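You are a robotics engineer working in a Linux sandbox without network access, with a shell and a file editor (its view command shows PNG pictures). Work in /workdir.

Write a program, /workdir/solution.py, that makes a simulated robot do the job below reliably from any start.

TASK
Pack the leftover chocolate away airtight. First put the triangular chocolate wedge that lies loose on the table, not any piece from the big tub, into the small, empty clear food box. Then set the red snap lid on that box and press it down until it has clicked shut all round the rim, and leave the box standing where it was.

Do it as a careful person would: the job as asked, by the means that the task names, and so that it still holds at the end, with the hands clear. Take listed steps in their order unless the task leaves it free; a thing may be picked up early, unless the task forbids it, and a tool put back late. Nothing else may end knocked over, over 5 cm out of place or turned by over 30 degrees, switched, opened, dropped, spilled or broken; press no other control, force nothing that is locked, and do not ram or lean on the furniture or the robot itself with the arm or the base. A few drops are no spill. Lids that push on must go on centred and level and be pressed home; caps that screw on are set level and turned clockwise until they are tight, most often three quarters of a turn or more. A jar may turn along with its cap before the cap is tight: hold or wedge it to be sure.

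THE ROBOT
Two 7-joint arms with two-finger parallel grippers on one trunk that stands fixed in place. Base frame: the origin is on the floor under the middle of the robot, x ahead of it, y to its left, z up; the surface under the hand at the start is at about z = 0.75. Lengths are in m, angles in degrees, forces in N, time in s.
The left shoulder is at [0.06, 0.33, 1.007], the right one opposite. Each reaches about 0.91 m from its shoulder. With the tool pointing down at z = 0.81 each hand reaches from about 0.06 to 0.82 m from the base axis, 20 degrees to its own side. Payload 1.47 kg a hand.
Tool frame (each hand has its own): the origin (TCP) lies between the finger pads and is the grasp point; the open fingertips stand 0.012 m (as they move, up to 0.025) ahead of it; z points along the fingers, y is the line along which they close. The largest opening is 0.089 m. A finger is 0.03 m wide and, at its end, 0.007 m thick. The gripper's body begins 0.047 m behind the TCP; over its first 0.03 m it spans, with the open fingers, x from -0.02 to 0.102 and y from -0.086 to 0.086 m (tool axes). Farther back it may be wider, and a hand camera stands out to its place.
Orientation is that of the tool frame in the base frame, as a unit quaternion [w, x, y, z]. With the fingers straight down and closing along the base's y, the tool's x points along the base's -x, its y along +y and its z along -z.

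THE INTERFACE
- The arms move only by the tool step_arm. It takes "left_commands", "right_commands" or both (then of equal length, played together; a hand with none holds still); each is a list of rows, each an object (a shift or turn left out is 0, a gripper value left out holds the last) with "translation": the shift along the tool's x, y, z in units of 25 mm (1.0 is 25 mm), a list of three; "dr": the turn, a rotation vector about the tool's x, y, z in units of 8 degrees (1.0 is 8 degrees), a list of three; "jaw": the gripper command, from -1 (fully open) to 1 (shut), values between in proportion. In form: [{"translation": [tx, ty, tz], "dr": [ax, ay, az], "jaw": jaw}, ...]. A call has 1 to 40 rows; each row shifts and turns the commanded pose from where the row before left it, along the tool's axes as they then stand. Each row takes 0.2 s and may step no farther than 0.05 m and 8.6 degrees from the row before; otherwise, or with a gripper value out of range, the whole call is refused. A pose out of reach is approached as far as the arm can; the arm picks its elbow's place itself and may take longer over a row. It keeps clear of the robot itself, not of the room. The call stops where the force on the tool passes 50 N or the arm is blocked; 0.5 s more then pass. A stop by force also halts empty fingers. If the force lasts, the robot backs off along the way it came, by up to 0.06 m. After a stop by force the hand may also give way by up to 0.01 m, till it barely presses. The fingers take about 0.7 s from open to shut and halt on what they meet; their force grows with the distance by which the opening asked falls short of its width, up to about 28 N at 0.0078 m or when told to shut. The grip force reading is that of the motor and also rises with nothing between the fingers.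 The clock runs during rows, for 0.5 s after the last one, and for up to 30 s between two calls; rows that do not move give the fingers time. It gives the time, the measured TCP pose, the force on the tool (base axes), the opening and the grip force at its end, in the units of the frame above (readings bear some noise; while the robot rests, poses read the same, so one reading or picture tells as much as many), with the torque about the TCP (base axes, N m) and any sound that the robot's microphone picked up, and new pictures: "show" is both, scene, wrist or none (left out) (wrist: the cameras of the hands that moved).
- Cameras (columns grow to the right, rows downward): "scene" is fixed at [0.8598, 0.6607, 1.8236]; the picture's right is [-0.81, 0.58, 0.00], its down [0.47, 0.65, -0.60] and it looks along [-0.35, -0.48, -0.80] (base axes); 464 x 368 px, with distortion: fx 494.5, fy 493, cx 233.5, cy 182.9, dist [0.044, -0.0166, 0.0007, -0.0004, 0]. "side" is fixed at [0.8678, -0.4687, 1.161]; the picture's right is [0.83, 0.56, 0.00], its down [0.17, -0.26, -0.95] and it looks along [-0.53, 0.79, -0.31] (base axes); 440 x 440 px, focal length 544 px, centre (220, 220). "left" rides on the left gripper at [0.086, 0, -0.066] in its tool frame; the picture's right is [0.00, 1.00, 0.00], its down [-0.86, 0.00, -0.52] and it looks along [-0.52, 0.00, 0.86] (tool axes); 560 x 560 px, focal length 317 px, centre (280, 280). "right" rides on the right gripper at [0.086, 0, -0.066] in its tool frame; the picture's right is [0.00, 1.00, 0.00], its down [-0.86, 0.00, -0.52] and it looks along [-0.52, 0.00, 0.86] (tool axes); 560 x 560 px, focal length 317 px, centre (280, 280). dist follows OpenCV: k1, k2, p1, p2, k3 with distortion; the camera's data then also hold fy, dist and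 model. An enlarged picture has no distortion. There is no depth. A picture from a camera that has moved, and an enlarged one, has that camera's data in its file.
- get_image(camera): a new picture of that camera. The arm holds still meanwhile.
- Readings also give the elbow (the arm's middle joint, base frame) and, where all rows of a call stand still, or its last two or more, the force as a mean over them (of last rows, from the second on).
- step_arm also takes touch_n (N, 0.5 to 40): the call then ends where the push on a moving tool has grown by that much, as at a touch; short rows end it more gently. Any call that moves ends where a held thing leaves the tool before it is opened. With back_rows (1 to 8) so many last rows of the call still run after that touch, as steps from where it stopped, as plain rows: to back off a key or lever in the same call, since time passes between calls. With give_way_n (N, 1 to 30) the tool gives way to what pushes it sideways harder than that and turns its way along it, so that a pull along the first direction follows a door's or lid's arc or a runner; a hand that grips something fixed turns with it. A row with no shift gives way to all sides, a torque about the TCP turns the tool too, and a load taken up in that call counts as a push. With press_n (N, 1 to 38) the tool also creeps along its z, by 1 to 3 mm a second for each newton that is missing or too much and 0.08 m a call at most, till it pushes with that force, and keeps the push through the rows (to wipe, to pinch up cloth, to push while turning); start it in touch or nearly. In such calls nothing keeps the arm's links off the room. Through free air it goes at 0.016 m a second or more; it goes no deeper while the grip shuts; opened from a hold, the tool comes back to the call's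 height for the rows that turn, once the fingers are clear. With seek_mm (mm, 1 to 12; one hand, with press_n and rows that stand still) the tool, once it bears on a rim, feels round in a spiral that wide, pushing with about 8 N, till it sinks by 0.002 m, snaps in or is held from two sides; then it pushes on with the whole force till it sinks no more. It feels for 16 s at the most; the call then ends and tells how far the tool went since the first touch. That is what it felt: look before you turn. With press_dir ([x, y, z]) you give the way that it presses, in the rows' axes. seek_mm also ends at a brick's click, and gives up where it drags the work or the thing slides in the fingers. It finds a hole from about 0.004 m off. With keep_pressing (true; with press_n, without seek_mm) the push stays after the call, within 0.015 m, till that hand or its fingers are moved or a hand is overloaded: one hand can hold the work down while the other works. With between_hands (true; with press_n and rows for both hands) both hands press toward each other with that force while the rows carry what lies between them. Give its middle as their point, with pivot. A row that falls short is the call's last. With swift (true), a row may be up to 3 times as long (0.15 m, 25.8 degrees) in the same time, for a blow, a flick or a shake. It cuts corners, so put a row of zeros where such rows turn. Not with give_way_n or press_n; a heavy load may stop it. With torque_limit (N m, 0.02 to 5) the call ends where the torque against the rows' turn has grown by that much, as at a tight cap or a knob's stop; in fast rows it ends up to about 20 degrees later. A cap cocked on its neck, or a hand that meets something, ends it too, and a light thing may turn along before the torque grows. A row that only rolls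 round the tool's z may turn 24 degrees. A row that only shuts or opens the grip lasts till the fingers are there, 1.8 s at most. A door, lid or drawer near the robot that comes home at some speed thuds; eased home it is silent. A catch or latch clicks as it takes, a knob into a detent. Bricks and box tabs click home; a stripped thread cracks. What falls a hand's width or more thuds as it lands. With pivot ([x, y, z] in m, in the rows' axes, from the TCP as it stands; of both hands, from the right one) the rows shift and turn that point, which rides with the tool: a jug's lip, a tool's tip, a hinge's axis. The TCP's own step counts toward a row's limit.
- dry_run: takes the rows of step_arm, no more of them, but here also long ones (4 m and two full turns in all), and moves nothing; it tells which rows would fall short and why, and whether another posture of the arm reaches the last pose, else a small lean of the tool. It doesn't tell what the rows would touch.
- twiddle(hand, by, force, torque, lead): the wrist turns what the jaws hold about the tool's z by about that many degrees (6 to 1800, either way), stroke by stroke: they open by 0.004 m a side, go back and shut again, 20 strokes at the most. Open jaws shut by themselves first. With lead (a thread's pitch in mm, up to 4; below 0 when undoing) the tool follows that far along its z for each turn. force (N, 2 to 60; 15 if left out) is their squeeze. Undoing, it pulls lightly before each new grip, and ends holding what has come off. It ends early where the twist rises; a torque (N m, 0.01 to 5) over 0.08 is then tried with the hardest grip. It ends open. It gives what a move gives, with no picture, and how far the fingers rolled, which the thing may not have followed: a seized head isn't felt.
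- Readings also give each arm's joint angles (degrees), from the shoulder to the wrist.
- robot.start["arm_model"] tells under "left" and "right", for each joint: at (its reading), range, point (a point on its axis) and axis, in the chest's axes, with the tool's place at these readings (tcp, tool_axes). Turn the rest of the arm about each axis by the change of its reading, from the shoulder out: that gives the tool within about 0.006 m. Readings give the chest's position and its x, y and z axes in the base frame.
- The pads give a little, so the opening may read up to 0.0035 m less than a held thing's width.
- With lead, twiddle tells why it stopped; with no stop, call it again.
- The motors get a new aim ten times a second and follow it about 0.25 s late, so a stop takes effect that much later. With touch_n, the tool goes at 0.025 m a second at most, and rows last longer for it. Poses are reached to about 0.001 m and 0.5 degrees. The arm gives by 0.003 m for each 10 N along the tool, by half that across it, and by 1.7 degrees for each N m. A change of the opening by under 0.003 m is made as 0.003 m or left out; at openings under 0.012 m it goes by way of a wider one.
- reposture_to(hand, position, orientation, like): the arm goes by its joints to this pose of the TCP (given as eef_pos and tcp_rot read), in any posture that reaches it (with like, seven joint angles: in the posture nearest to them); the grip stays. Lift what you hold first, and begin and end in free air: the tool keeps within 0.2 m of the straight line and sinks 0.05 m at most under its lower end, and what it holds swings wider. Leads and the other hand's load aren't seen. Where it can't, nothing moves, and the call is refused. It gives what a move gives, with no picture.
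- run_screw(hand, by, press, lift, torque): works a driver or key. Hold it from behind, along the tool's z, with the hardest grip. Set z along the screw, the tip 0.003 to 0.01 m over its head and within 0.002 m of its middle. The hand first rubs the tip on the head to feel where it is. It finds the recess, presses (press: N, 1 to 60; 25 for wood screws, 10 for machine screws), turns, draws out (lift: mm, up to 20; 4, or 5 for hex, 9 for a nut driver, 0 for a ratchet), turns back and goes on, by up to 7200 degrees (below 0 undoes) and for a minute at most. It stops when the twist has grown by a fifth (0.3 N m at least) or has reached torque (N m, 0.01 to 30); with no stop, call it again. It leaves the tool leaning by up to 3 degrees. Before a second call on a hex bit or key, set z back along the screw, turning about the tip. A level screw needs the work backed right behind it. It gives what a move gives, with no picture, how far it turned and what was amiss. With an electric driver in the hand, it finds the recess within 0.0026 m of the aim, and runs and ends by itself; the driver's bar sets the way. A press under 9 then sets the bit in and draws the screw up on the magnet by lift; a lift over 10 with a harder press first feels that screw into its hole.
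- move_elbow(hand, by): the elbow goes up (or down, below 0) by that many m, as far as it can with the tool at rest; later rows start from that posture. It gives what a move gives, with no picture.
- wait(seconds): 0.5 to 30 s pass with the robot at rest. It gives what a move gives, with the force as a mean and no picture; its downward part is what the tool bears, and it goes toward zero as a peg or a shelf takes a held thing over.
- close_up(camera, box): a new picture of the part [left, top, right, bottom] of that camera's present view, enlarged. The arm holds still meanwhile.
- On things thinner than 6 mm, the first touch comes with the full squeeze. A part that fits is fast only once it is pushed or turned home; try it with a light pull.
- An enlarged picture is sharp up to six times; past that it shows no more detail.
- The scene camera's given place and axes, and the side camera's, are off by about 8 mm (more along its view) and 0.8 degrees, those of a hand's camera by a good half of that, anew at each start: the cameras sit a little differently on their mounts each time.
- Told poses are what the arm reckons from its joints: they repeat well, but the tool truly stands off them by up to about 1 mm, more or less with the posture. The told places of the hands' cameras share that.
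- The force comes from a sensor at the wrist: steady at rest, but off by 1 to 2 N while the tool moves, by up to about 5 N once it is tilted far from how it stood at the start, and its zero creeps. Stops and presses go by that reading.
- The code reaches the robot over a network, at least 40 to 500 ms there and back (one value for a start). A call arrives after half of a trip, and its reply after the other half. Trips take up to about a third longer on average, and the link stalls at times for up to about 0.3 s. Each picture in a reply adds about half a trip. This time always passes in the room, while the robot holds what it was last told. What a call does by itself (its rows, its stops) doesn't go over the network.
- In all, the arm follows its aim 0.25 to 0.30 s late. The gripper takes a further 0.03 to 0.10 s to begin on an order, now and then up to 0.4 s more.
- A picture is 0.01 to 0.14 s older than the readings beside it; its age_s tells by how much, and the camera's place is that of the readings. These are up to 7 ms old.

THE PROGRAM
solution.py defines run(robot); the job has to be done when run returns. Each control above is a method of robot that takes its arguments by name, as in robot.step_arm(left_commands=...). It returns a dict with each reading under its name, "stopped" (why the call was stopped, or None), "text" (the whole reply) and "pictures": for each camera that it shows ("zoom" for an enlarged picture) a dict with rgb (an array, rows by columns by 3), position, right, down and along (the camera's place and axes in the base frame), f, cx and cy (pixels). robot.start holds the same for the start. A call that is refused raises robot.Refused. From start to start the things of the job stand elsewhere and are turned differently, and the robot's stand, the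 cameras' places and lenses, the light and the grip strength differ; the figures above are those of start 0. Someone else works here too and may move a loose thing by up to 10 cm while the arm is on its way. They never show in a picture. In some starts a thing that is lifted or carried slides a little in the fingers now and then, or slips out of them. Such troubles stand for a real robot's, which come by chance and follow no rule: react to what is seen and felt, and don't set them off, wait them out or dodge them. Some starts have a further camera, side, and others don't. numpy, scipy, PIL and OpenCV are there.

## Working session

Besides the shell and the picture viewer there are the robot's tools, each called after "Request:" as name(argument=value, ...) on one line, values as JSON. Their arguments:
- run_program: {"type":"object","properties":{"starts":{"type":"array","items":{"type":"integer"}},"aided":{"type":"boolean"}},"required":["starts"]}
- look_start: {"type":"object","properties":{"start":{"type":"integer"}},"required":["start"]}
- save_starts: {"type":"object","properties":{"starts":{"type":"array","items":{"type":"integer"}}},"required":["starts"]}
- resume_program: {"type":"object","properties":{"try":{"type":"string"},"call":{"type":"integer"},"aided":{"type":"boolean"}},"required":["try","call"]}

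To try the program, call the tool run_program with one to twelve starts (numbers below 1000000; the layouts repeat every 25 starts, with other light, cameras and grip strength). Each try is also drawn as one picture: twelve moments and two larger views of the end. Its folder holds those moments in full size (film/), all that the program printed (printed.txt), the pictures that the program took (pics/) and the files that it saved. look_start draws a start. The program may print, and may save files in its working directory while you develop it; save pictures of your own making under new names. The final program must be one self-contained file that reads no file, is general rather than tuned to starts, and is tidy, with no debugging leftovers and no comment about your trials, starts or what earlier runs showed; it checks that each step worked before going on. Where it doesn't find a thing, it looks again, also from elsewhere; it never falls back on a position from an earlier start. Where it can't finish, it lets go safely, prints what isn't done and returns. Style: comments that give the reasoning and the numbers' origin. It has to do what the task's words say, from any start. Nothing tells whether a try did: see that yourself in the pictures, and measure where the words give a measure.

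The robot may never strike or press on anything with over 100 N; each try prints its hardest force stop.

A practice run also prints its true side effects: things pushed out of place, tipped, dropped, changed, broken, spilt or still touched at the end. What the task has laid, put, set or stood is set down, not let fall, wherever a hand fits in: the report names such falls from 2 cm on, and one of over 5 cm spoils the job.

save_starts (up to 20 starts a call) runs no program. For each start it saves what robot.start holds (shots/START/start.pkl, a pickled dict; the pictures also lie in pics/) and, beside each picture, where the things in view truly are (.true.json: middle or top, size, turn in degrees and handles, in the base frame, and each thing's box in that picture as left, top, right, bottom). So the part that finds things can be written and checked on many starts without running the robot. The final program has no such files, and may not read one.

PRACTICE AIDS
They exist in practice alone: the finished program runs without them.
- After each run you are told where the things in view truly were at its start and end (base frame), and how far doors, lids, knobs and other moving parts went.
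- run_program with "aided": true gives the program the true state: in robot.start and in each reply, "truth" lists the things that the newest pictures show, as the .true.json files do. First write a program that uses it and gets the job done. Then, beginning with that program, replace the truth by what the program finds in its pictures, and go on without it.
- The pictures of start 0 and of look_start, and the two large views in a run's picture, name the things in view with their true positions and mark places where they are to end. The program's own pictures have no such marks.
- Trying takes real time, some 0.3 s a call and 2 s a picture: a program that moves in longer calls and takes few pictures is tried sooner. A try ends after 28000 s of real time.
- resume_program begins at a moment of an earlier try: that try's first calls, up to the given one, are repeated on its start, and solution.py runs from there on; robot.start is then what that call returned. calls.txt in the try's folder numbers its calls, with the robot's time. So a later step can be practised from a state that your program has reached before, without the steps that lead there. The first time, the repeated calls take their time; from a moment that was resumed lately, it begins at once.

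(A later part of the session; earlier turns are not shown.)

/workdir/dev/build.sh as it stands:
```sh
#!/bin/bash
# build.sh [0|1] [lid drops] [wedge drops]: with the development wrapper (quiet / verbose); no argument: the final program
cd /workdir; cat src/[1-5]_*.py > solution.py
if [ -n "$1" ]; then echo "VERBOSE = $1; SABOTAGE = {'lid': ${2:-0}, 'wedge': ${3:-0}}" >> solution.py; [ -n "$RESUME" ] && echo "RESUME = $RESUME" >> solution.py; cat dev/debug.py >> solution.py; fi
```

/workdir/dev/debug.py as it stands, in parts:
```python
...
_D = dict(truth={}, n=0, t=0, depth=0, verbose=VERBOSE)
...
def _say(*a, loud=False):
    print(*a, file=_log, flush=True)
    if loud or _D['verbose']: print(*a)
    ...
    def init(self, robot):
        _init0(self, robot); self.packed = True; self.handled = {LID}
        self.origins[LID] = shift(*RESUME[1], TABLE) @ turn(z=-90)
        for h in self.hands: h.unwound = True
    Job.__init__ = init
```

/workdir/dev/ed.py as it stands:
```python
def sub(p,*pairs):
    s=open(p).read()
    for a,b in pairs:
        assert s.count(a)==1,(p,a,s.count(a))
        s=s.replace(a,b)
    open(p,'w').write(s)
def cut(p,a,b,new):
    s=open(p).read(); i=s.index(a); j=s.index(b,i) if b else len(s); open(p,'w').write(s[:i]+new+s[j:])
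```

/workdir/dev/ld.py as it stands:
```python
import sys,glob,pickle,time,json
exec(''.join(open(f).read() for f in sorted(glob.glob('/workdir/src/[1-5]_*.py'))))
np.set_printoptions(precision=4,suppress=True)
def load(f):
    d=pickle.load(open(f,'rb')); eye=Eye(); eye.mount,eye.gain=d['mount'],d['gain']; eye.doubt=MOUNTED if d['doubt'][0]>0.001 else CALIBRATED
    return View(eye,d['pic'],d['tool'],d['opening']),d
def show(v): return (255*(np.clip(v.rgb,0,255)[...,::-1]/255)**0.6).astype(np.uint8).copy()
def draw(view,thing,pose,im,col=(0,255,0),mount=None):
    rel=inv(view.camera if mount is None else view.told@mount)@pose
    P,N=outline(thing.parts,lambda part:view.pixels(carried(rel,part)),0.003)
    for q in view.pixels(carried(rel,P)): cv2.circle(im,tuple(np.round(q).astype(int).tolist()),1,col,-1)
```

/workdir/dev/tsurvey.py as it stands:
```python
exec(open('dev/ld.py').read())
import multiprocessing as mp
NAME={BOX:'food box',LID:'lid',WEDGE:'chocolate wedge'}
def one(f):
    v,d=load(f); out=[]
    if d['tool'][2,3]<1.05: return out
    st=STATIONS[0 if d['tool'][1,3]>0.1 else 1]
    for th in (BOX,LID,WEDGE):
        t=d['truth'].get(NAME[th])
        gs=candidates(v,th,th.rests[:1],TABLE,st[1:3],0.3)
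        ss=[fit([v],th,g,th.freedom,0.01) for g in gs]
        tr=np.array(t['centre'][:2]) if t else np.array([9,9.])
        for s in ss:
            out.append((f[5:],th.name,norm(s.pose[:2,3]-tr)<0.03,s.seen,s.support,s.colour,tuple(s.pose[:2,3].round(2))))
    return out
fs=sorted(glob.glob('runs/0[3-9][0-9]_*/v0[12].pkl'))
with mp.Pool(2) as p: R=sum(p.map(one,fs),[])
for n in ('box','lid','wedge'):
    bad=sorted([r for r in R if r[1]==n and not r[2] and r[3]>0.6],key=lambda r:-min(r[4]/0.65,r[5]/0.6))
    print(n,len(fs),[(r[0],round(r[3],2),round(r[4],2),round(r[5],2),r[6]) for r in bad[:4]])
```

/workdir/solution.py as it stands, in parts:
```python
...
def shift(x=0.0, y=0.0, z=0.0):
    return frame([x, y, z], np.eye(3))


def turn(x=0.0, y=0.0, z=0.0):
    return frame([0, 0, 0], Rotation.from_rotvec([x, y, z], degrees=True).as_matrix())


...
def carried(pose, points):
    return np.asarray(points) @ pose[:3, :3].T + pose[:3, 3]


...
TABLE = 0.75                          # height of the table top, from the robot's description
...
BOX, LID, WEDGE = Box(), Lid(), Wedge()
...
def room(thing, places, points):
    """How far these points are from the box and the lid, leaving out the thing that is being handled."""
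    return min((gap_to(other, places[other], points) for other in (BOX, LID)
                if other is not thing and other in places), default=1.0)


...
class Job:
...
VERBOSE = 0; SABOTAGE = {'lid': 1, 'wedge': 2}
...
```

```bash
cd /workdir && export OMP_NUM_THREADS=1 OPENBLAS_NUM_THREADS=1 && sed -i "s/runs\/0\[3-9\]\[0-9\]_\*/runs\/0[4-9][0-9]_*/" dev/tsurvey.py && timeout 570 python dev/tsurvey.py
```

```text
box 114 [('059_start142/v01.pkl', np.float64(0.61), np.float64(0.79), np.float32(0.69), (np.float64(0.81), np.float64(0.52))), ('044_start14/v01.pkl', np.float64(0.61), np.float64(0.77), np.float32(0.67), (np.float64(0.82), np.float64(0.56))), ('041_start10/v01.pkl', np.float64(0.62), np.float64(0.79), np.float32(0.66), (np.float64(0.79), np.float64(0.26))), ('047_start104/v01.pkl', np.float64(0.62), np.float64(0.77), np.float32(0.64), (np.float64(0.8), np.float64(0.52)))]
lid 114 [('052_start110/v01.pkl', np.float64(0.79), np.float64(0.43), np.float32(0.49), (np.float64(0.6), np.float64(0.04))), ('052_start111/v02.pkl', np.float64(1.0), np.float64(0.41), np.float32(0.6), (np.float64(0.67), np.float64(-0.11))), ('052_start100/v01.pkl', np.float64(0.74), np.float64(0.41), np.float32(0.51), (np.float64(0.6), np.float64(0.02))), ('041_start10/v01.pkl', np.float64(0.79), np.float64(0.4), np.float32(0.49), (np.float64(0.6), np.float64(0.03)))]
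wedge 114 [('045_start11/v01.pkl', np.float64(1.0), np.float64(0.74), np.float32(0.96), (np.float64(0.71), np.float64(0.29))), ('054_start116/v02.pkl', np.float64(0.63), np.float64(0.73), np.float32(0.99), (np.float64(0.77), np.float64(0.16))), ('041_start16/v01.pkl', np.float64(0.75), np.float64(0.72), np.float32(0.97), (np.float64(0.85), np.float64(0.58))), ('044_start16/v01.pkl', np.float64(0.75), np.float64(0.72), np.float32(0.97), (np.float64(0.85), np.float64(0.58)))]
```

```bash
cd /workdir && grep -v "^     mv" runs/059_start130/log.txt | sed -n 14,30p | cut -c1-170; sed -n 20,40p runs/059_start130/calls.txt | cut -c1-150; ls shots
```

```text
 v7 confirm wedge seen 1.00 sup 0.97 col 0.86 at [0.7004 0.1694 0.75  ] yaw 102.3 tilt 0.0 err [-1.1  0.9  0.3] 1.3 truetilt 0 
  feel False t=54.2 z 0.7747 short -0.6 F [-0.3, -0.1, -0.2] w 0.0781
 v8 confirm wedge seen 1.00 sup 0.99 col 0.88 at [0.7006 0.1694 0.75  ] yaw 102.3 tilt 0.0 err [-0.9  0.9  0.3] 1.3 truetilt 0 
  sabotage at row 12
   TRUTH t=57.8 chocolate wedge [0.697, 0.176, 0.761] 101.0 -> [0.619, 0.097, 0.773] -39.0 tilt 93
  SETBACK t=62.8 v8 the wedge slipped out of the fingers
 v9 locate box seen 0.93 sup 0.99 col 1.00 at [0.5157 0.154  0.75  ] yaw 29.5 tilt 0.0 err [-0.3  0.   0.5] 0.5 truetilt 0
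   FELL rel [-0.062  0.1  ] z 0.773 yaw -68 tilt 93 box [0.516, 0.154] -151.0
 v9 locate wedge NONE
take t=66.8 left wedge
  SETBACK t=66.8 v9 no hand can bring the wedge to the box
 v10 locate box seen 1.00 sup 1.00 col 1.00 at [0.5174 0.1519 0.75  ] yaw 29.6 tilt 0.0 err [ 1.4 -2.1  0.5] 0.6 truetilt 0
 v11 locate box seen 1.00 sup 0.93 col 1.00 at [0.5167 0.1595 0.75  ] yaw 29.8 tilt 0.0 err [0.7 5.5 0.5] 0.8 truetilt 0
 v11 locate wedge NONE
take t=79.2 right wedge
 v12 locate lid seen 1.00 sup 0.96 col 1.00 at [ 0.6012 -0.0375  0.751 ] yaw 90.3 tilt 0.5 err [ 1.1 -0.7  1.3] 0.3 truetilt 0
 v12 locate wedge seen 1.00 sup 0.93 col 1.00 at [0.6278 0.1008 0.7723] yaw 110.0 tilt 90.0 err [-3.1  3.6  6.2] -31.0 truetilt 93
20 48.4 s step_arm
21 48.7 s get_image
22 54.2 s step_arm
23 54.5 s get_image
24 57.8 s step_arm
25 62.8 s step_arm
26 64.4 s step_arm
27 66.8 s step_arm
28 67.1 s get_image
29 70.9 s step_arm
30 75.6 s step_arm
31 75.8 s get_image
32 79.2 s step_arm
33 79.4 s get_image
34 84.5 s step_arm
35 88.3 s step_arm
36 88.6 s get_image
37 97.0 s step_arm
38 97.3 s get_image
39 100.3 s step_arm
40 103.3 s step_arm
0
1
10
11
12
13
14
15
16
17
18
19
2
20
21
22
23
24
25
26
27
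28
29
3
30
31
32
33
34
35
36
37
38
39
4
5
6
7
8
9
```

Request:
save_starts(starts=[130])

```text
shots/130: start.pkl, pics/000_scene.true.json, pics/000_right.true.json, pics/000_left.true.json, pics/000_side.true.json
```

```bash
cd /workdir && python - <<'EOF'
exec(open('dev/ed.py').read())
sub('dev/debug.py',
('''        _init0(self, robot); self.packed = True; self.handled = {LID}
        self.origins[LID] = shift(*RESUME[1], TABLE) @ turn(z=-90)
''','''        _init0(self, robot)
        if RESUME[1] is None: self.handled = {WEDGE}
        else:
            self.packed = True; self.handled = {LID}
            self.origins[LID] = shift(*RESUME[1], TABLE) @ turn(z=-90)
'''))
open('dev/debug.py','a').write('''
import os
if MOVES:
    _insp2 = Job.inspect
    def inspect(self, thing):
        r = _insp2(self, thing)
        if sys._getframe(1).f_code.co_name == 'take' and thing is not BOX and thing.name not in _D.setdefault('moved', set()):
            _D['moved'].add(thing.name)
            rng = np.random.default_rng(int(abs(self.hand.pose).sum() * 1e6))
            for _ in range(50):
                d = rng.uniform(0.01, 0.1) * turn(z=rng.uniform(0, 360))[:3, 0]
                p = shift(*d) @ self.places[thing] @ turn(z=rng.uniform(-30, 30))
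                if 0.45 < p[0, 3] < 0.72 and room(thing, self.places, carried(p, thing.parts[0])) > 0.03: break
            _say(f"  MOVED {thing.name} {np.round(d[:2], 3)}", loud=True); self.places[thing] = p
        return r
    Job.inspect = inspect
''')
sub('dev/build.sh',('''"VERBOSE = $1;''','''"MOVES = ${MOVES:-0}; VERBOSE = $1;'''))
EOF
RESUME="(130,None)" dev/build.sh 0 0 0; tail -c 300 solution.py
```

```text
f.places[thing] @ turn(z=rng.uniform(-30, 30))
                if 0.45 < p[0, 3] < 0.72 and room(thing, self.places, carried(p, thing.parts[0])) > 0.03: break
            _say(f"  MOVED {thing.name} {np.round(d[:2], 3)}", loud=True); self.places[thing] = p
        return r
    Job.inspect = inspect
```

Request:
resume_program(try="059_start130", call=25, aided=true)

```text
start 130: the program ran to its end; ended at 275 s after 93 calls; force stops 0; side effects: none; picture: runs/062_start130/film.png
truly, at the start (base frame, m): chocolate wedge middle [0.697, 0.175, 0.761], turned 101.0 degrees; food box middle [0.516, 0.154, 0.78], turned -151.0 degrees; lid middle [0.6, -0.037, 0.768], turned -90.0 degrees
truly, at the end (base frame, m): chocolate wedge middle [0.523, 0.15, 0.779], turned -3.0 degrees; food box middle [0.519, 0.151, 0.78], turned -153.0 degrees
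truly, parts that move: cartridge lever slides from 0 (shut) to 34 (open) mm: 34 at the start, 34 to 34 on the way, 34 at the end; gas knob turns from 0 (shut) to 170 (open) degrees: 0 at the start, 0 to 0 on the way, 0 at the end; cartridge cover turns from 0 (shut) to 100 (open) degrees: -0 at the start, -0 to -0 on the way, -0 at the end
Done: the wedge is in the box and the lid has clicked shut.
end t=275.2 pictures 22 lid [0.519, 0.151, 0.809] 27.0
```

```bash
cd /workdir && grep -v "^     mv" runs/062_start130/log.txt | sed -n 1,30p | cut -c1-170; MOVES=1 dev/build.sh 0 0 0
```

```text
 v1 locate box seen 1.00 sup 1.00 col 1.00 at [0.5181 0.1446 0.75  ] yaw 29.8 tilt 0.0 err [ 2.1 -9.4  0.5] 0.8 truetilt 0
 v2 locate box seen 0.84 sup 0.94 col 1.00 at [0.51   0.1501 0.75  ] yaw 29.9 tilt 0.0 err [-6.  -3.9  0.5] 0.9 truetilt 0
 v3 locate box seen 1.00 sup 1.00 col 1.00 at [0.508  0.1522 0.75  ] yaw 29.9 tilt 0.0 err [-8.  -1.8  0.5] 0.9 truetilt 0
 v3 locate wedge NONE
take t=74.7 left wedge
 v4 locate lid seen 1.00 sup 1.00 col 1.00 at [ 0.6044 -0.0311  0.7515] yaw 90.6 tilt 1.3 err [4.1 6.1 1.8] 0.6 truetilt 0
 v4 locate wedge seen 1.00 sup 0.95 col 1.00 at [0.6081 0.1006 0.7662] yaw -68.4 tilt 90.0 err [0.9 4.5 0.3] -29.4 truetilt 93
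 plan left cost 0.0 tool tilt 90 at [ 0.013 -0.001  0.011] relay False
 v5 locate box seen 0.90 sup 0.97 col 1.00 at [0.5104 0.1489 0.75  ] yaw 29.9 tilt 0.0 err [-5.6 -5.1  0.5] 0.9 truetilt 0
 v6 calibrate box seen 0.86 sup 0.96 col 0.99 at [0.5154 0.1538 0.75  ] yaw 29.8 tilt 0.0 err [-0.6 -0.2  0.5] 0.8 truetilt 0 mount [-6.8 -0.6 -8.2] [0.53 0.03 0.15]
 v7 calibrate box seen 0.82 sup 0.97 col 0.99 at [0.5157 0.1539 0.75  ] yaw 29.7 tilt 0.0 err [-0.3 -0.1  0.5] 0.7 truetilt 0 mount [-8.3  0.4 -8.2] [0.74 0.26 0.28]
 v8 locate wedge seen 1.00 sup 1.00 col 1.00 at [0.6065 0.096  0.7662] yaw -70.4 tilt 90.0 err [-0.7 -0.5  0.3] -31.4 truetilt 93
 plan left cost 0.0 tool tilt 90 at [ 0.013 -0.001  0.011] relay False
  feel False t=115.8 z 0.8247 short 0.4 F [-0.3, -0.3, -0.2] w 0.0425
 v9 confirm wedge seen 1.00 sup 1.00 col 0.99 at [0.6069 0.0972 0.7662] yaw -73.3 tilt 90.0 err [-0.2  0.   0.3] -34.3 truetilt 93 
  feel False t=121.6 z 0.7790 short -0.3 F [-0.2, -0.3, -0.2] w 0.0425
 v10 confirm wedge seen 1.00 sup 1.00 col 1.00 at [0.607  0.0969 0.7662] yaw -73.2 tilt 90.0 err [-0.2 -0.2  0.3] -34.2 truetilt 93 
 v11 look_past wedge seen 0.40 sup 1.00 col 1.00 at [0.5036 0.1514 0.8401] yaw -55.7 tilt 91.2 err [-0.4  0.9 -1.1] 10.3 truetilt 90 
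 v11 follow box seen 0.77 sup 0.97 col 1.00 at [0.5157 0.1544 0.75  ] yaw 29.6 tilt 0.0 err [-0.3  0.4  0.5] 0.6 truetilt 0
  feel True t=139.5 z 0.7872 short 8.3 F [-0.4, -0.2, -0.8] w 0.0227
let_go t=139.5 left
 v12 locate box seen 1.00 sup 0.96 col 1.00 at [0.5163 0.1522 0.75  ] yaw 28.2 tilt 0.0 err [0.3 0.2 0.5] 0.2 truetilt 0
 v12 locate wedge seen 1.00 sup 1.00 col 1.00 at [0.5065 0.1488 0.7702] yaw -69.1 tilt 90.0 err [-0.7 -0.5 -2.7] -24.1 truetilt 92
take t=149.4 left lid
 plan left cost 0.1 tool tilt 0 at [0.    0.042 0.049] relay False
 v13 locate lid seen 0.94 sup 1.00 col 1.00 at [ 0.5997 -0.0367  0.7506] yaw 90.4 tilt 0.2 err [-0.3  0.2  0.9] 0.4 truetilt 0
 plan left cost 0.0 tool tilt 0 at [0.    0.042 0.049] relay False
  feel False t=160.9 z 0.8432 short -0.9 F [0.2, -0.3, 0.2] w 0.0277
 v14 confirm lid seen 0.90 sup 0.91 col 1.00 at [ 0.5994 -0.036   0.7504] yaw 90.3 tilt 0.8 err [-0.5  1.3  0.7] 0.3 truetilt 0 
  feel False t=164.1 z 0.8058 short -0.2 F [-0.1, 0.2, 0.2] w 0.0277
```

Request:
run_program(starts=[202,211,219,223], aided=true)

```text
start 202: the program ran to its end; ended at 244 s after 114 calls; force stops 0; side effects: none; picture: runs/063_start202/film.png
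truly, at the start (base frame, m): chocolate wedge middle [0.568, 0.103, 0.761], turned 140.0 degrees; food box middle [0.699, 0.049, 0.78], turned 118.0 degrees; lid middle [0.687, -0.2, 0.768], turned -90.0 degrees
truly, at the end (base frame, m): chocolate wedge middle [0.696, 0.053, 0.765], turned -168.0 degrees; food box middle [0.703, 0.048, 0.78], turned 117.0 degrees
truly, parts that move: cartridge lever slides from 0 (shut) to 34 (open) mm: 34 at the start, 34 to 34 on the way, 34 at the end
  MOVED wedge [-0.01   0.013]
  SETBACK t=45.6 v7 the wedge has moved
  MOVED lid [-0.028  0.001]
  SETBACK t=119.6 v17 the lid has moved
Done: the wedge is in the box and the lid has clicked shut.
end t=244.4 pictures 28 lid [0.703, 0.048, 0.809] -63.0

start 211: the program ran to its end; ended at 286 s after 121 calls; force stops 0; side effects: none; picture: runs/063_start211/film.png
truly, at the start (base frame, m): chocolate wedge middle [0.506, 0.294, 0.761], turned -120.0 degrees; food box middle [0.655, 0.255, 0.78], turned 50.0 degrees; lid middle [0.641, -0.15, 0.768], turned -90.0 degrees
truly, at the end (base frame, m): chocolate wedge middle [0.66, 0.243, 0.765], turned -55.0 degrees; food box middle [0.659, 0.254, 0.78], turned 50.0 degrees
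truly, parts that move: kitchen scale tare button slides from 0 (shut) to 2 (open) mm: -0 at the start, -0 to -0 on the way, -0 at the end
  MOVED wedge [-0.025 -0.001]
  SETBACK t=51.4 v7 the wedge has moved
  MOVED lid [0.008 0.032]
  SETBACK t=120.0 v14 the lid has moved
   TRUTH t=150.8 lid [0.643, -0.15, 0.768] -90.0 -> [0.642, -0.111, 0.768] -97.0 tilt 0
   FELL rel [-0.289 -0.225] z 0.768 yaw 33 tilt 0 box [0.655, 0.255] 50.0
Done: the wedge is in the box and the lid has clicked shut.
end t=285.4 pictures 29 lid [0.659, 0.254, 0.809] -130.0

start 219: the program ran to its end; ended at 246 s after 114 calls; force stops 0; side effects: none; picture: runs/063_start219/film.png
truly, at the start (base frame, m): chocolate wedge middle [0.573, 0.284, 0.761], turned 80.0 degrees; food box middle [0.549, 0.1, 0.78], turned -136.0 degrees; lid middle [0.6, -0.232, 0.763], turned -90.0 degrees
truly, at the end (base frame, m): chocolate wedge middle [0.555, 0.111, 0.765], turned 119.0 degrees; food box middle [0.551, 0.101, 0.78], turned -136.0 degrees
  MOVED wedge [ 0.012 -0.029]
  SETBACK t=47.5 v7 the wedge has moved
  MOVED lid [0.009 0.076]
  SETBACK t=125.4 v17 the lid has moved
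Done: the wedge is in the box and the lid has clicked shut.
end t=245.6 pictures 28 lid [0.551, 0.101, 0.809] -136.0

start 223: the program ran to its end; ended at 296 s after 141 calls; force stops 0; side effects: none; picture: runs/063_start223/film.png
truly, at the start (base frame, m): chocolate wedge middle [0.606, 0.293, 0.761], turned 144.0 degrees; food box middle [0.531, 0.038, 0.78], turned -11.0 degrees; lid middle [0.427, -0.2, 0.768], turned -90.0 degrees
truly, at the end (base frame, m): chocolate wedge middle [0.541, 0.045, 0.765], turned 63.0 degrees; food box middle [0.532, 0.042, 0.78], turned -11.0 degrees; kitchen scale tare button middle [0.689, -0.495, 0.769], slid to -0.0 (shut 0.0, open 0.002)
truly, parts that move: kitchen scale tare button slides from 0 (shut) to 2 (open) mm: -0 at the start, -0 to -0 on the way, -0 at the end; cartridge lever slides from 0 (shut) to 34 (open) mm: 34 at the start, 34 to 34 on the way, 34 at the end; cartridge cover turns from 0 (shut) to 100 (open) degrees: -0 at the start, -0 to -0 on the way, -0 at the end
  MOVED wedge [0.042 0.063]
  SETBACK t=48.2 v7 the wedge has moved
  MOVED lid [ 0.082 -0.051]
  SETBACK t=108.8 v14 the lid has moved
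   FELL rel [0.002 0.006] z 0.818 yaw 0 tilt 11 box [0.531, 0.038] -11.0
Done: the wedge is in the box and the lid has clicked shut.
end t=295.9 pictures 36 lid [0.532, 0.042, 0.809] -11.0
```

```bash
cd /workdir && dev/build.sh && (python -m pyflakes solution.py; python -m pycodestyle --max-line-length=120 solution.py) 2>&1 | head; awk 'length>120{print FILENAME": "FNR": "length}' solution.py; wc solution.py; python - <<'EOF'
import ast,collections,re
src=open('/workdir/solution.py').read(); t=ast.parse(src)
defs=[]
for n in ast.walk(t):
    if isinstance(n,(ast.FunctionDef,ast.ClassDef)): defs.append(n.name)
    if isinstance(n,ast.Name) and isinstance(n.ctx,ast.Store): defs.append(n.id)
    if isinstance(n,ast.Attribute) and isinstance(n.ctx,ast.Store): defs.append(n.attr)
    if isinstance(n,ast.arg): defs.append(n.arg)
    if isinstance(n,ast.alias): defs.append((n.asname or n.name))
used={n.id for n in ast.walk(t) if isinstance(n,ast.Name) and isinstance(n.ctx,ast.Load)}|{n.attr for n in ast.walk(t) if isinstance(n,ast.Attribute) and isinstance(n.ctx,ast.Load)}
print('unused',sorted(set(defs)-used))
for f in ast.walk(t):
    if isinstance(f,ast.FunctionDef):
        st={n.id for n in ast.walk(f) if isinstance(n,ast.Name) and isinstance(n.ctx,ast.Store)}|{a.arg for a in f.args.args}
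        ld={n.id for n in ast.walk(f) if isinstance(n,ast.Name) and isinstance(n.ctx,ast.Load)}
        if st-ld-{'_','self'}: print(f.name,st-ld-{'_','self'})
print(re.findall(r'.*(?:truth|open\(|start \d|trial|earlier run).*',src))
EOF
grep -n -B3 -A3 "^# ----" solution.py | grep -c "" 
```

```text
python3.13: No module named pyflakes
python3.13: No module named pycodestyle
 1382  8842 68481 solution.py
unused ['_']
suits {'near', 'middle'}
suits {'middle'}
[]
55
```

Request:
run_program(starts=[1000,1001,1002,1003,1004,1005,1006,1007], aided=false)

```text
start 1000: the program ran to its end; ended at 279 s after 137 calls; force stops 0; side effects: none; picture: runs/064_start1000/film.png
truly, at the start (base frame, m): chocolate wedge middle [0.698, 0.156, 0.761], turned 20.0 degrees; food box middle [0.519, 0.143, 0.78], turned -170.0 degrees; lid middle [0.6, -0.023, 0.768], turned -90.0 degrees
truly, at the end (base frame, m): chocolate wedge middle [0.532, 0.147, 0.765], turned 84.0 degrees; food box middle [0.522, 0.143, 0.78], turned -171.0 degrees
truly, parts that move: gas knob turns from 0 (shut) to 170 (open) degrees: 0 at the start, 0 to 0 on the way, 0 at the end; cartridge lever slides from 0 (shut) to 34 (open) mm: 34 at the start, 34 to 34 on the way, 34 at the end; kitchen scale tare button slides from 0 (shut) to 2 (open) mm: -0 at the start, -0 to -0 on the way, -0 at the end
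Setback: the lid slipped out of the fingers.
Setback: the lid slipped out of the fingers.
Setback: the lid slipped out of the fingers.
Done: the wedge is in the box and the lid has clicked shut.

start 1001: the program ran to its end; ended at 248 s after 122 calls; force stops 0; side effects: none; picture: runs/064_start1001/film.png
truly, at the start (base frame, m): chocolate wedge middle [0.627, 0.454, 0.761], turned -30.0 degrees; food box middle [0.594, 0.235, 0.78], turned 159.0 degrees; lid middle [0.6, -0.104, 0.768], turned -90.0 degrees
truly, at the end (base frame, m): chocolate wedge middle [0.606, 0.24, 0.765], turned 51.0 degrees; food box middle [0.596, 0.235, 0.78], turned 159.0 degrees; lid middle [0.596, 0.235, 0.809], turned -21.0 degrees
truly, parts that move: gas knob turns from 0 (shut) to 170 (open) degrees: 0 at the start, 0 to 0 on the way, 0 at the end; cartridge lever slides from 0 (shut) to 34 (open) mm: 34 at the start, 34 to 34 on the way, 34 at the end; cartridge cover turns from 0 (shut) to 100 (open) degrees: -0 at the start, -0 to -0 on the way, -0 at the end
Setback: the lid slipped out of the fingers.
Setback: the lid slipped out of the fingers.
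Done: the wedge is in the box and the lid has clicked shut.

start 1002: the program ran to its end; ended at 323 s after 147 calls; force stops 0; side effects: none; picture: runs/064_start1002/film.png
truly, at the start (base frame, m): chocolate wedge middle [0.568, 0.103, 0.761], turned 140.0 degrees; food box middle [0.699, 0.049, 0.78], turned 118.0 degrees
truly, at the end (base frame, m): chocolate wedge middle [0.695, 0.052, 0.765], turned -168.0 degrees; food box middle [0.703, 0.048, 0.78], turned 118.0 degrees
truly, parts that move: cartridge lever slides from 0 (shut) to 34 (open) mm: 34 at the start, 34 to 34 on the way, 34 at the end; kitchen scale tare button slides from 0 (shut) to 2 (open) mm: -0 at the start, -0 to -0 on the way, -0 at the end
Setback: the lid slipped out of the fingers.
Setback: the lid slipped out of the fingers.
Setback: the lid slipped out of the fingers.
Done: the wedge is in the box and the lid has clicked shut.

start 1003: the program ran to its end; ended at 240 s after 99 calls; force stops 0; side effects: none; picture: runs/064_start1003/film.png
truly, at the start (base frame, m): chocolate wedge middle [0.715, 0.282, 0.761], turned 116.0 degrees; food box middle [0.707, -0.056, 0.78], turned -82.0 degrees; lid middle [0.544, -0.2, 0.768], turned -90.0 degrees
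truly, at the end (base frame, m): chocolate wedge middle [0.701, -0.044, 0.765], turned 162.0 degrees; food box middle [0.713, -0.053, 0.78], turned -83.0 degrees
truly, parts that move: cartridge lever slides from 0 (shut) to 34 (open) mm: 34 at the start, 34 to 34 on the way, 34 at the end; gas knob turns from 0 (shut) to 170 (open) degrees: 0 at the start, 0 to 0 on the way, 0 at the end; cartridge cover turns from 0 (shut) to 100 (open) degrees: -0 at the start, -0 to -0 on the way, -0 at the end
Done: the wedge is in the box and the lid has clicked shut.

start 1004: the program ran to its end; ended at 192 s after 90 calls; force stops 0; side effects: none; picture: runs/064_start1004/film.png
truly, at the start (base frame, m): chocolate wedge middle [0.661, 0.259, 0.761], turned 143.0 degrees; food box middle [0.517, 0.192, 0.78], turned -81.0 degrees; lid middle [0.6, -0.086, 0.768], turned -90.0 degrees
truly, at the end (base frame, m): chocolate wedge middle [0.516, 0.2, 0.765], turned 173.0 degrees; food box middle [0.521, 0.191, 0.78], turned -82.0 degrees; lid middle [0.521, 0.191, 0.809], turned -82.0 degrees
Done: the wedge is in the box and the lid has clicked shut.

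start 1005: the program ran to its end; ended at 225 s after 107 calls; force stops 0; side effects: none; picture: runs/064_start1005/film.png
truly, at the start (base frame, m): chocolate wedge middle [0.697, 0.175, 0.761], turned 101.0 degrees; food box middle [0.516, 0.154, 0.78], turned -151.0 degrees; lid middle [0.6, -0.037, 0.768], turned -90.0 degrees
truly, at the end (base frame, m): chocolate wedge middle [0.526, 0.16, 0.765], turned 104.0 degrees; food box middle [0.52, 0.152, 0.78], turned -151.0 degrees
Setback: the lid slipped out of the fingers.
Done: the wedge is in the box and the lid has clicked shut.

start 1006: the program ran to its end; ended at 217 s after 99 calls; force stops 0; side effects: none; picture: runs/064_start1006/film.png
truly, at the start (base frame, m): chocolate wedge middle [0.666, 0.241, 0.761], turned 172.0 degrees; food box middle [0.553, 0.087, 0.78], turned 171.0 degrees; lid middle [0.55, -0.174, 0.768], turned -90.0 degrees
truly, at the end (base frame, m): chocolate wedge middle [0.542, 0.085, 0.765], turned -114.0 degrees; food box middle [0.552, 0.089, 0.78], turned 172.0 degrees
truly, parts that move: cartridge lever slides from 0 (shut) to 34 (open) mm: 34 at the start, 34 to 34 on the way, 34 at the end; gas knob turns from 0 (shut) to 170 (open) degrees: 0 at the start, 0 to 0 on the way, 0 at the end; cartridge cover turns from 0 (shut) to 100 (open) degrees: -0 at the start, -0 to -0 on the way, -0 at the end
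Done: the wedge is in the box and the lid has clicked shut.

start 1007: the program ran to its end; ended at 258 s after 128 calls; force stops 0; side effects: none; picture: runs/064_start1007/film.png
truly, at the start (base frame, m): chocolate wedge middle [0.677, 0.218, 0.761], turned -1.0 degrees; food box middle [0.524, 0.045, 0.78], turned 93.0 degrees; lid middle [0.495, -0.2, 0.768], turned -90.0 degrees
truly, at the end (base frame, m): chocolate wedge middle [0.534, 0.038, 0.765], turned -12.0 degrees; food box middle [0.526, 0.046, 0.78], turned 94.0 degrees
truly, parts that move: gas knob turns from 0 (shut) to 170 (open) degrees: 0 at the start, 0 to 0 on the way, 0 at the end; cartridge lever slides from 0 (shut) to 34 (open) mm: 34 at the start, 34 to 34 on the way, 34 at the end; cartridge cover turns from 0 (shut) to 100 (open) degrees: -0 at the start, -0 to -0 on the way, -0 at the end; kitchen scale tare button slides from 0 (shut) to 2 (open) mm: -0 at the start, -0 to -0 on the way, -0 at the end
Setback: the lid slipped out of the fingers.
Setback: the lid slipped out of the fingers.
Done: the wedge is in the box and the lid has clicked shut.
```

```bash
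cd /workdir && cp solution.py final_064.py && ls runs/064_start1000 runs/064_start1000/film; ls runs/064_start1000/pics | tail -5; python -c "
from PIL import Image; import glob
print(Image.open('runs/064_start1000/film.png').size,[ (f[-14:],Image.open(f).size) for f in sorted(glob.glob('runs/064_start1000/film/*.png'))[-4:]])"; tail -22 runs/064_start1000/calls.txt
```

```text
runs/064_start1000:
calls.txt
film
film.png
pics
printed.txt
solution.py

runs/064_start1000/film:
00_0s.png
01_21s.png
02_39s.png
03_53s.png
04_78s.png
05_97s.png
06_118s.png
07_141s.png
08_168s.png
09_188s.png
10_227s.png
11_279s.png
149_left.png
158_left.json
158_left.png
166_left.json
166_left.png
(1280, 1000) [('lm/08_168s.png', (640, 400)), ('lm/09_188s.png', (640, 400)), ('lm/10_227s.png', (640, 400)), ('lm/11_279s.png', (640, 400))]
116 229.2 s step_arm
117 231.5 s step_arm
118 232.6 s step_arm
119 233.9 s step_arm
120 235.2 s step_arm
121 235.4 s get_image
122 238.2 s step_arm
123 246.7 s step_arm
124 249.3 s step_arm
125 251.6 s step_arm
126 252.7 s step_arm
127 254.0 s step_arm
128 255.7 s step_arm
129 255.8 s get_image
130 258.6 s step_arm
131 267.3 s step_arm
132 270.0 s step_arm
133 272.3 s step_arm
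134 273.6 s step_arm
135 275.3 s step_arm
136 275.4 s get_image
137 279.0 s step_arm
```

View /workdir/runs/064_start1000/film.png

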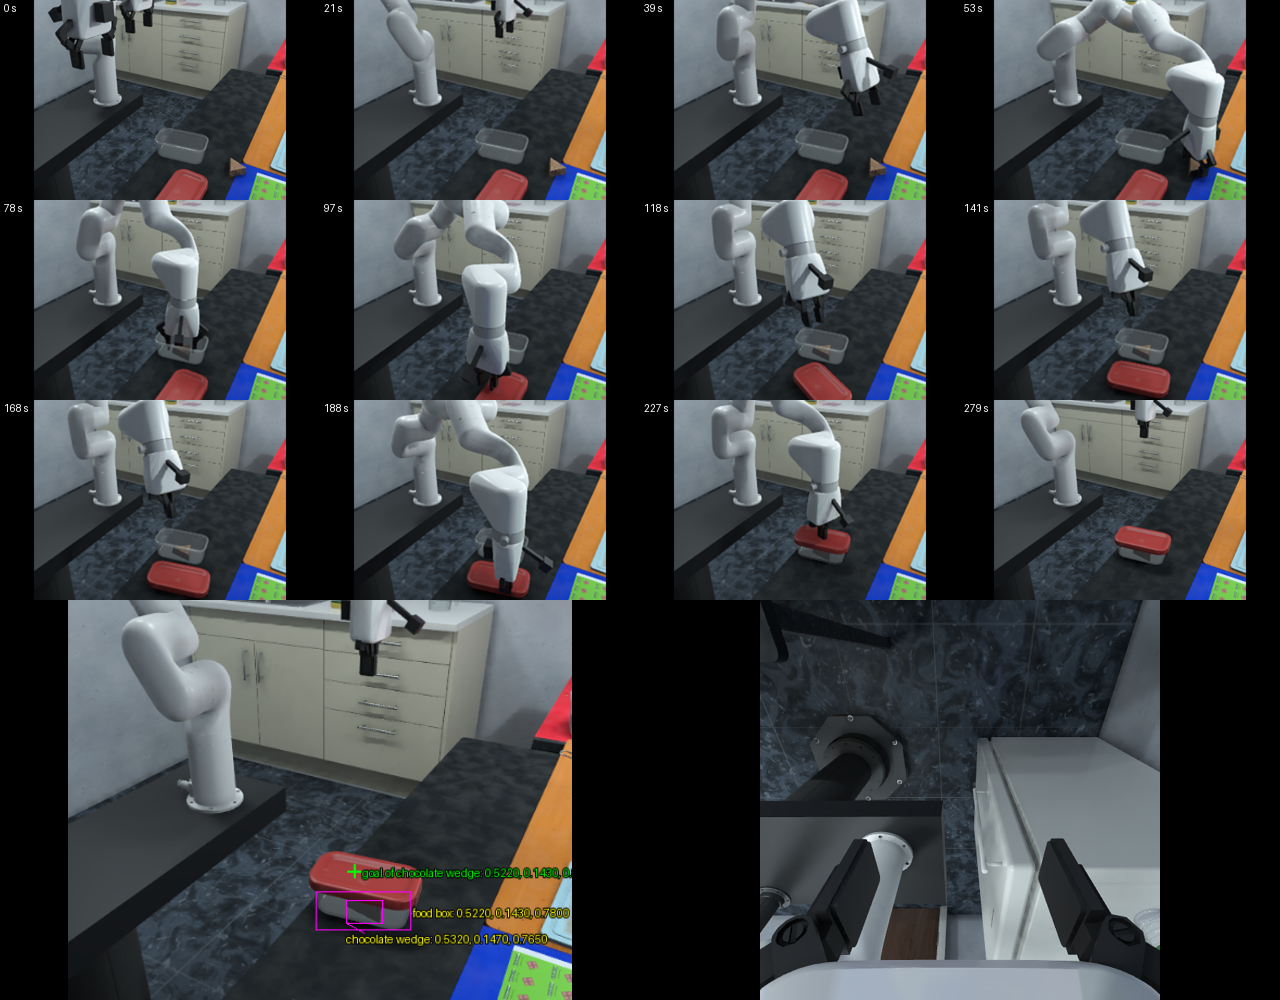

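```bash
cd /workdir && cat > dev/ends.py <<'EOF'
import sys,glob,cv2,numpy as np
ims=[]
for d in sorted(sum((glob.glob(f'runs/{n}_start*') for n in sys.argv[1:]),[])):
    im=cv2.imread(sorted(glob.glob(d+'/film/*.png'))[-1]); last=cv2.imread(sorted(glob.glob(d+'/pics/*.png'))[-1])
    a=cv2.resize(im,(448,280),interpolation=cv2.INTER_AREA)[:,40:408]; b=cv2.resize(last[60:420,100:460],(280,280),interpolation=cv2.INTER_AREA)
    t=np.hstack([a,b]); cv2.putText(t,d[5:],(4,16),0,0.55,(0,255,255),2); ims.append(t)
if len(ims)%2: ims.append(ims[0]*0)
cv2.imwrite('view/a.png',np.vstack([np.hstack(ims[i:i+2]) for i in range(0,len(ims),2)]))
EOF
python dev/ends.py 064; for d in runs/064_*; do echo $d $(grep get_image $d/calls.txt | tail -1); done
```

```text
runs/064_start1000 136 275.4 s get_image
runs/064_start1001 121 244.5 s get_image
runs/064_start1002 146 318.1 s get_image
runs/064_start1003 98 234.7 s get_image
runs/064_start1004 89 188.4 s get_image
runs/064_start1005 106 221.3 s get_image
runs/064_start1006 98 212.5 s get_image
runs/064_start1007 127 253.2 s get_image
```

View /workdir/view/a.png

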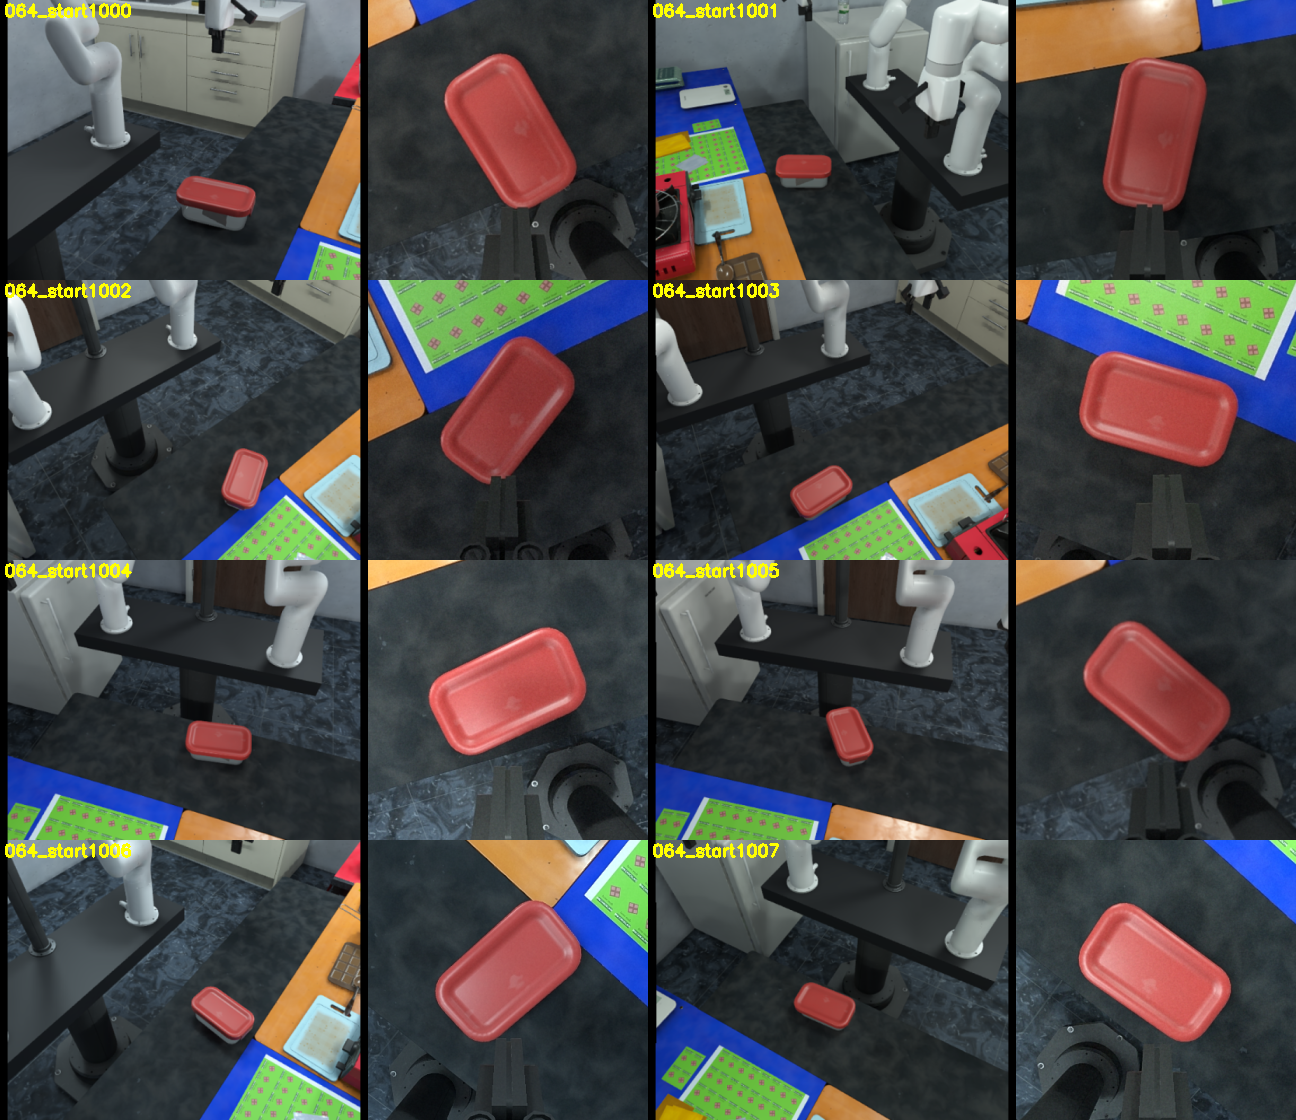

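Request:
run_program(starts=[1008,1009,1010,1011,1012,1013,1014,1015], aided=false)

```text
start 1008: the program ran to its end; ended at 189 s after 91 calls; force stops 0; side effects: none; picture: runs/065_start1008/film.png
truly, at the start (base frame, m): chocolate wedge middle [0.525, 0.477, 0.761], turned -11.0 degrees; food box middle [0.734, 0.251, 0.78], turned -82.0 degrees; lid middle [0.65, -0.098, 0.768], turned -90.0 degrees
truly, at the end (base frame, m): chocolate wedge middle [0.747, 0.241, 0.765], turned -8.0 degrees; food box middle [0.738, 0.25, 0.78], turned -82.0 degrees
Done: the wedge is in the box and the lid has clicked shut.

start 1009: the program ran to its end; ended at 276 s after 116 calls; force stops 0; side effects: none; picture: runs/065_start1009/film.png
truly, at the start (base frame, m): chocolate wedge middle [0.541, 0.339, 0.761], turned -146.0 degrees; food box middle [0.609, 0.161, 0.78], turned -89.0 degrees; lid middle [0.65, -0.159, 0.768], turned -90.0 degrees
truly, at the end (base frame, m): chocolate wedge middle [0.609, 0.168, 0.765], turned 166.0 degrees; food box middle [0.613, 0.159, 0.78], turned -89.0 degrees
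truly, parts that move: cartridge lever slides from 0 (shut) to 34 (open) mm: 34 at the start, 34 to 34 on the way, 34 at the end; gas knob turns from 0 (shut) to 170 (open) degrees: 0 at the start, 0 to 0 on the way, 0 at the end
Setback: the lid slipped out of the fingers.
Done: the wedge is in the box and the lid has clicked shut.

start 1010: the program ran to its end; ended at 205 s after 91 calls; force stops 0; side effects: none; picture: runs/065_start1010/film.png
truly, at the start (base frame, m): chocolate wedge middle [0.628, 0.391, 0.761], turned 103.0 degrees; food box middle [0.639, 0.188, 0.78], turned -109.0 degrees; lid middle [0.6, -0.011, 0.768], turned -90.0 degrees
truly, at the end (base frame, m): chocolate wedge middle [0.642, 0.196, 0.765], turned 144.0 degrees; food box middle [0.643, 0.187, 0.78], turned -110.0 degrees
truly, parts that move: gas knob turns from 0 (shut) to 170 (open) degrees: 0 at the start, 0 to 0 on the way, 0 at the end
Done: the wedge is in the box and the lid has clicked shut.

start 1011: the program ran to its end; ended at 221 s after 106 calls; force stops 0; side effects: none; picture: runs/065_start1011/film.png
truly, at the start (base frame, m): chocolate wedge middle [0.506, 0.294, 0.761], turned -120.0 degrees; food box middle [0.655, 0.255, 0.78], turned 50.0 degrees; lid middle [0.641, -0.15, 0.768], turned -90.0 degrees
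truly, at the end (base frame, m): chocolate wedge middle [0.657, 0.244, 0.765], turned -54.0 degrees; food box middle [0.657, 0.255, 0.78], turned 51.0 degrees
truly, parts that move: kitchen scale tare button slides from 0 (shut) to 2 (open) mm: -0 at the start, -0 to -0 on the way, -0 at the end
Setback: the lid slipped out of the fingers.
Done: the wedge is in the box and the lid has clicked shut.

start 1012: the program ran to its end; ended at 211 s after 97 calls; force stops 0; side effects: none; picture: runs/065_start1012/film.png
truly, at the start (base frame, m): chocolate wedge middle [0.603, 0.267, 0.761], turned -103.0 degrees; food box middle [0.451, 0.043, 0.78], turned 92.0 degrees; lid middle [0.55, -0.14, 0.768], turned -90.0 degrees
truly, at the end (base frame, m): chocolate wedge middle [0.461, 0.037, 0.765], turned -13.0 degrees; food box middle [0.454, 0.045, 0.78], turned 92.0 degrees
truly, parts that move: kitchen scale tare button slides from 0 (shut) to 2 (open) mm: -0 at the start, -0 to -0 on the way, -0 at the end
Done: the wedge is in the box and the lid has clicked shut.

start 1013: the program ran to its end; ended at 292 s after 153 calls; force stops 0; side effects: none; picture: runs/065_start1013/film.png
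truly, at the start (base frame, m): chocolate wedge middle [0.448, 0.031, 0.761], turned -97.0 degrees; food box middle [0.46, 0.285, 0.78], turned 11.0 degrees; lid middle [0.55, -0.129, 0.768], turned -90.0 degrees
truly, at the end (base frame, m): chocolate wedge middle [0.455, 0.275, 0.765], turned -95.0 degrees; food box middle [0.462, 0.285, 0.78], turned 11.0 degrees; lid middle [0.462, 0.285, 0.809], turned 11.0 degrees
truly, parts that move: gas knob turns from 0 (shut) to 170 (open) degrees: 0 at the start, 0 to 0 on the way, 0 at the end; cartridge lever slides from 0 (shut) to 34 (open) mm: 34 at the start, 34 to 34 on the way, 34 at the end
Setback: the lid slipped out of the fingers.
Setback: the lid slipped out of the fingers.
Setback: the grip on the lid is wrong.
Setback: the grip on the lid is wrong.
Done: the wedge is in the box and the lid has clicked shut.

start 1014: the program ran to its end; ended at 246 s after 99 calls; force stops 0; side effects: none; picture: runs/065_start1014/film.png
truly, at the start (base frame, m): chocolate wedge middle [0.631, 0.071, 0.761], turned -144.0 degrees; food box middle [0.491, 0.033, 0.78], turned -104.0 degrees; lid middle [0.532, -0.2, 0.768], turned -90.0 degrees
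truly, at the end (base frame, m): chocolate wedge middle [0.49, 0.044, 0.765], turned 150.0 degrees; food box middle [0.492, 0.035, 0.78], turned -104.0 degrees
truly, parts that move: kitchen scale tare button slides from 0 (shut) to 2 (open) mm: -0 at the start, -0 to -0 on the way, -0 at the end
Done: the wedge is in the box and the lid has clicked shut.

start 1015: the program ran to its end; ended at 206 s after 91 calls; force stops 0; side effects: none; picture: runs/065_start1015/film.png
truly, at the start (base frame, m): chocolate wedge middle [0.551, 0.316, 0.761], turned -168.0 degrees; food box middle [0.532, 0.214, 0.78], turned -176.0 degrees; lid middle [0.6, -0.037, 0.768], turned -90.0 degrees
truly, at the end (base frame, m): chocolate wedge middle [0.519, 0.214, 0.765], turned 116.0 degrees; food box middle [0.535, 0.213, 0.78], turned -176.0 degrees; lid middle [0.535, 0.213, 0.809], turned 4.0 degrees
Done: the wedge is in the box and the lid has clicked shut.
```

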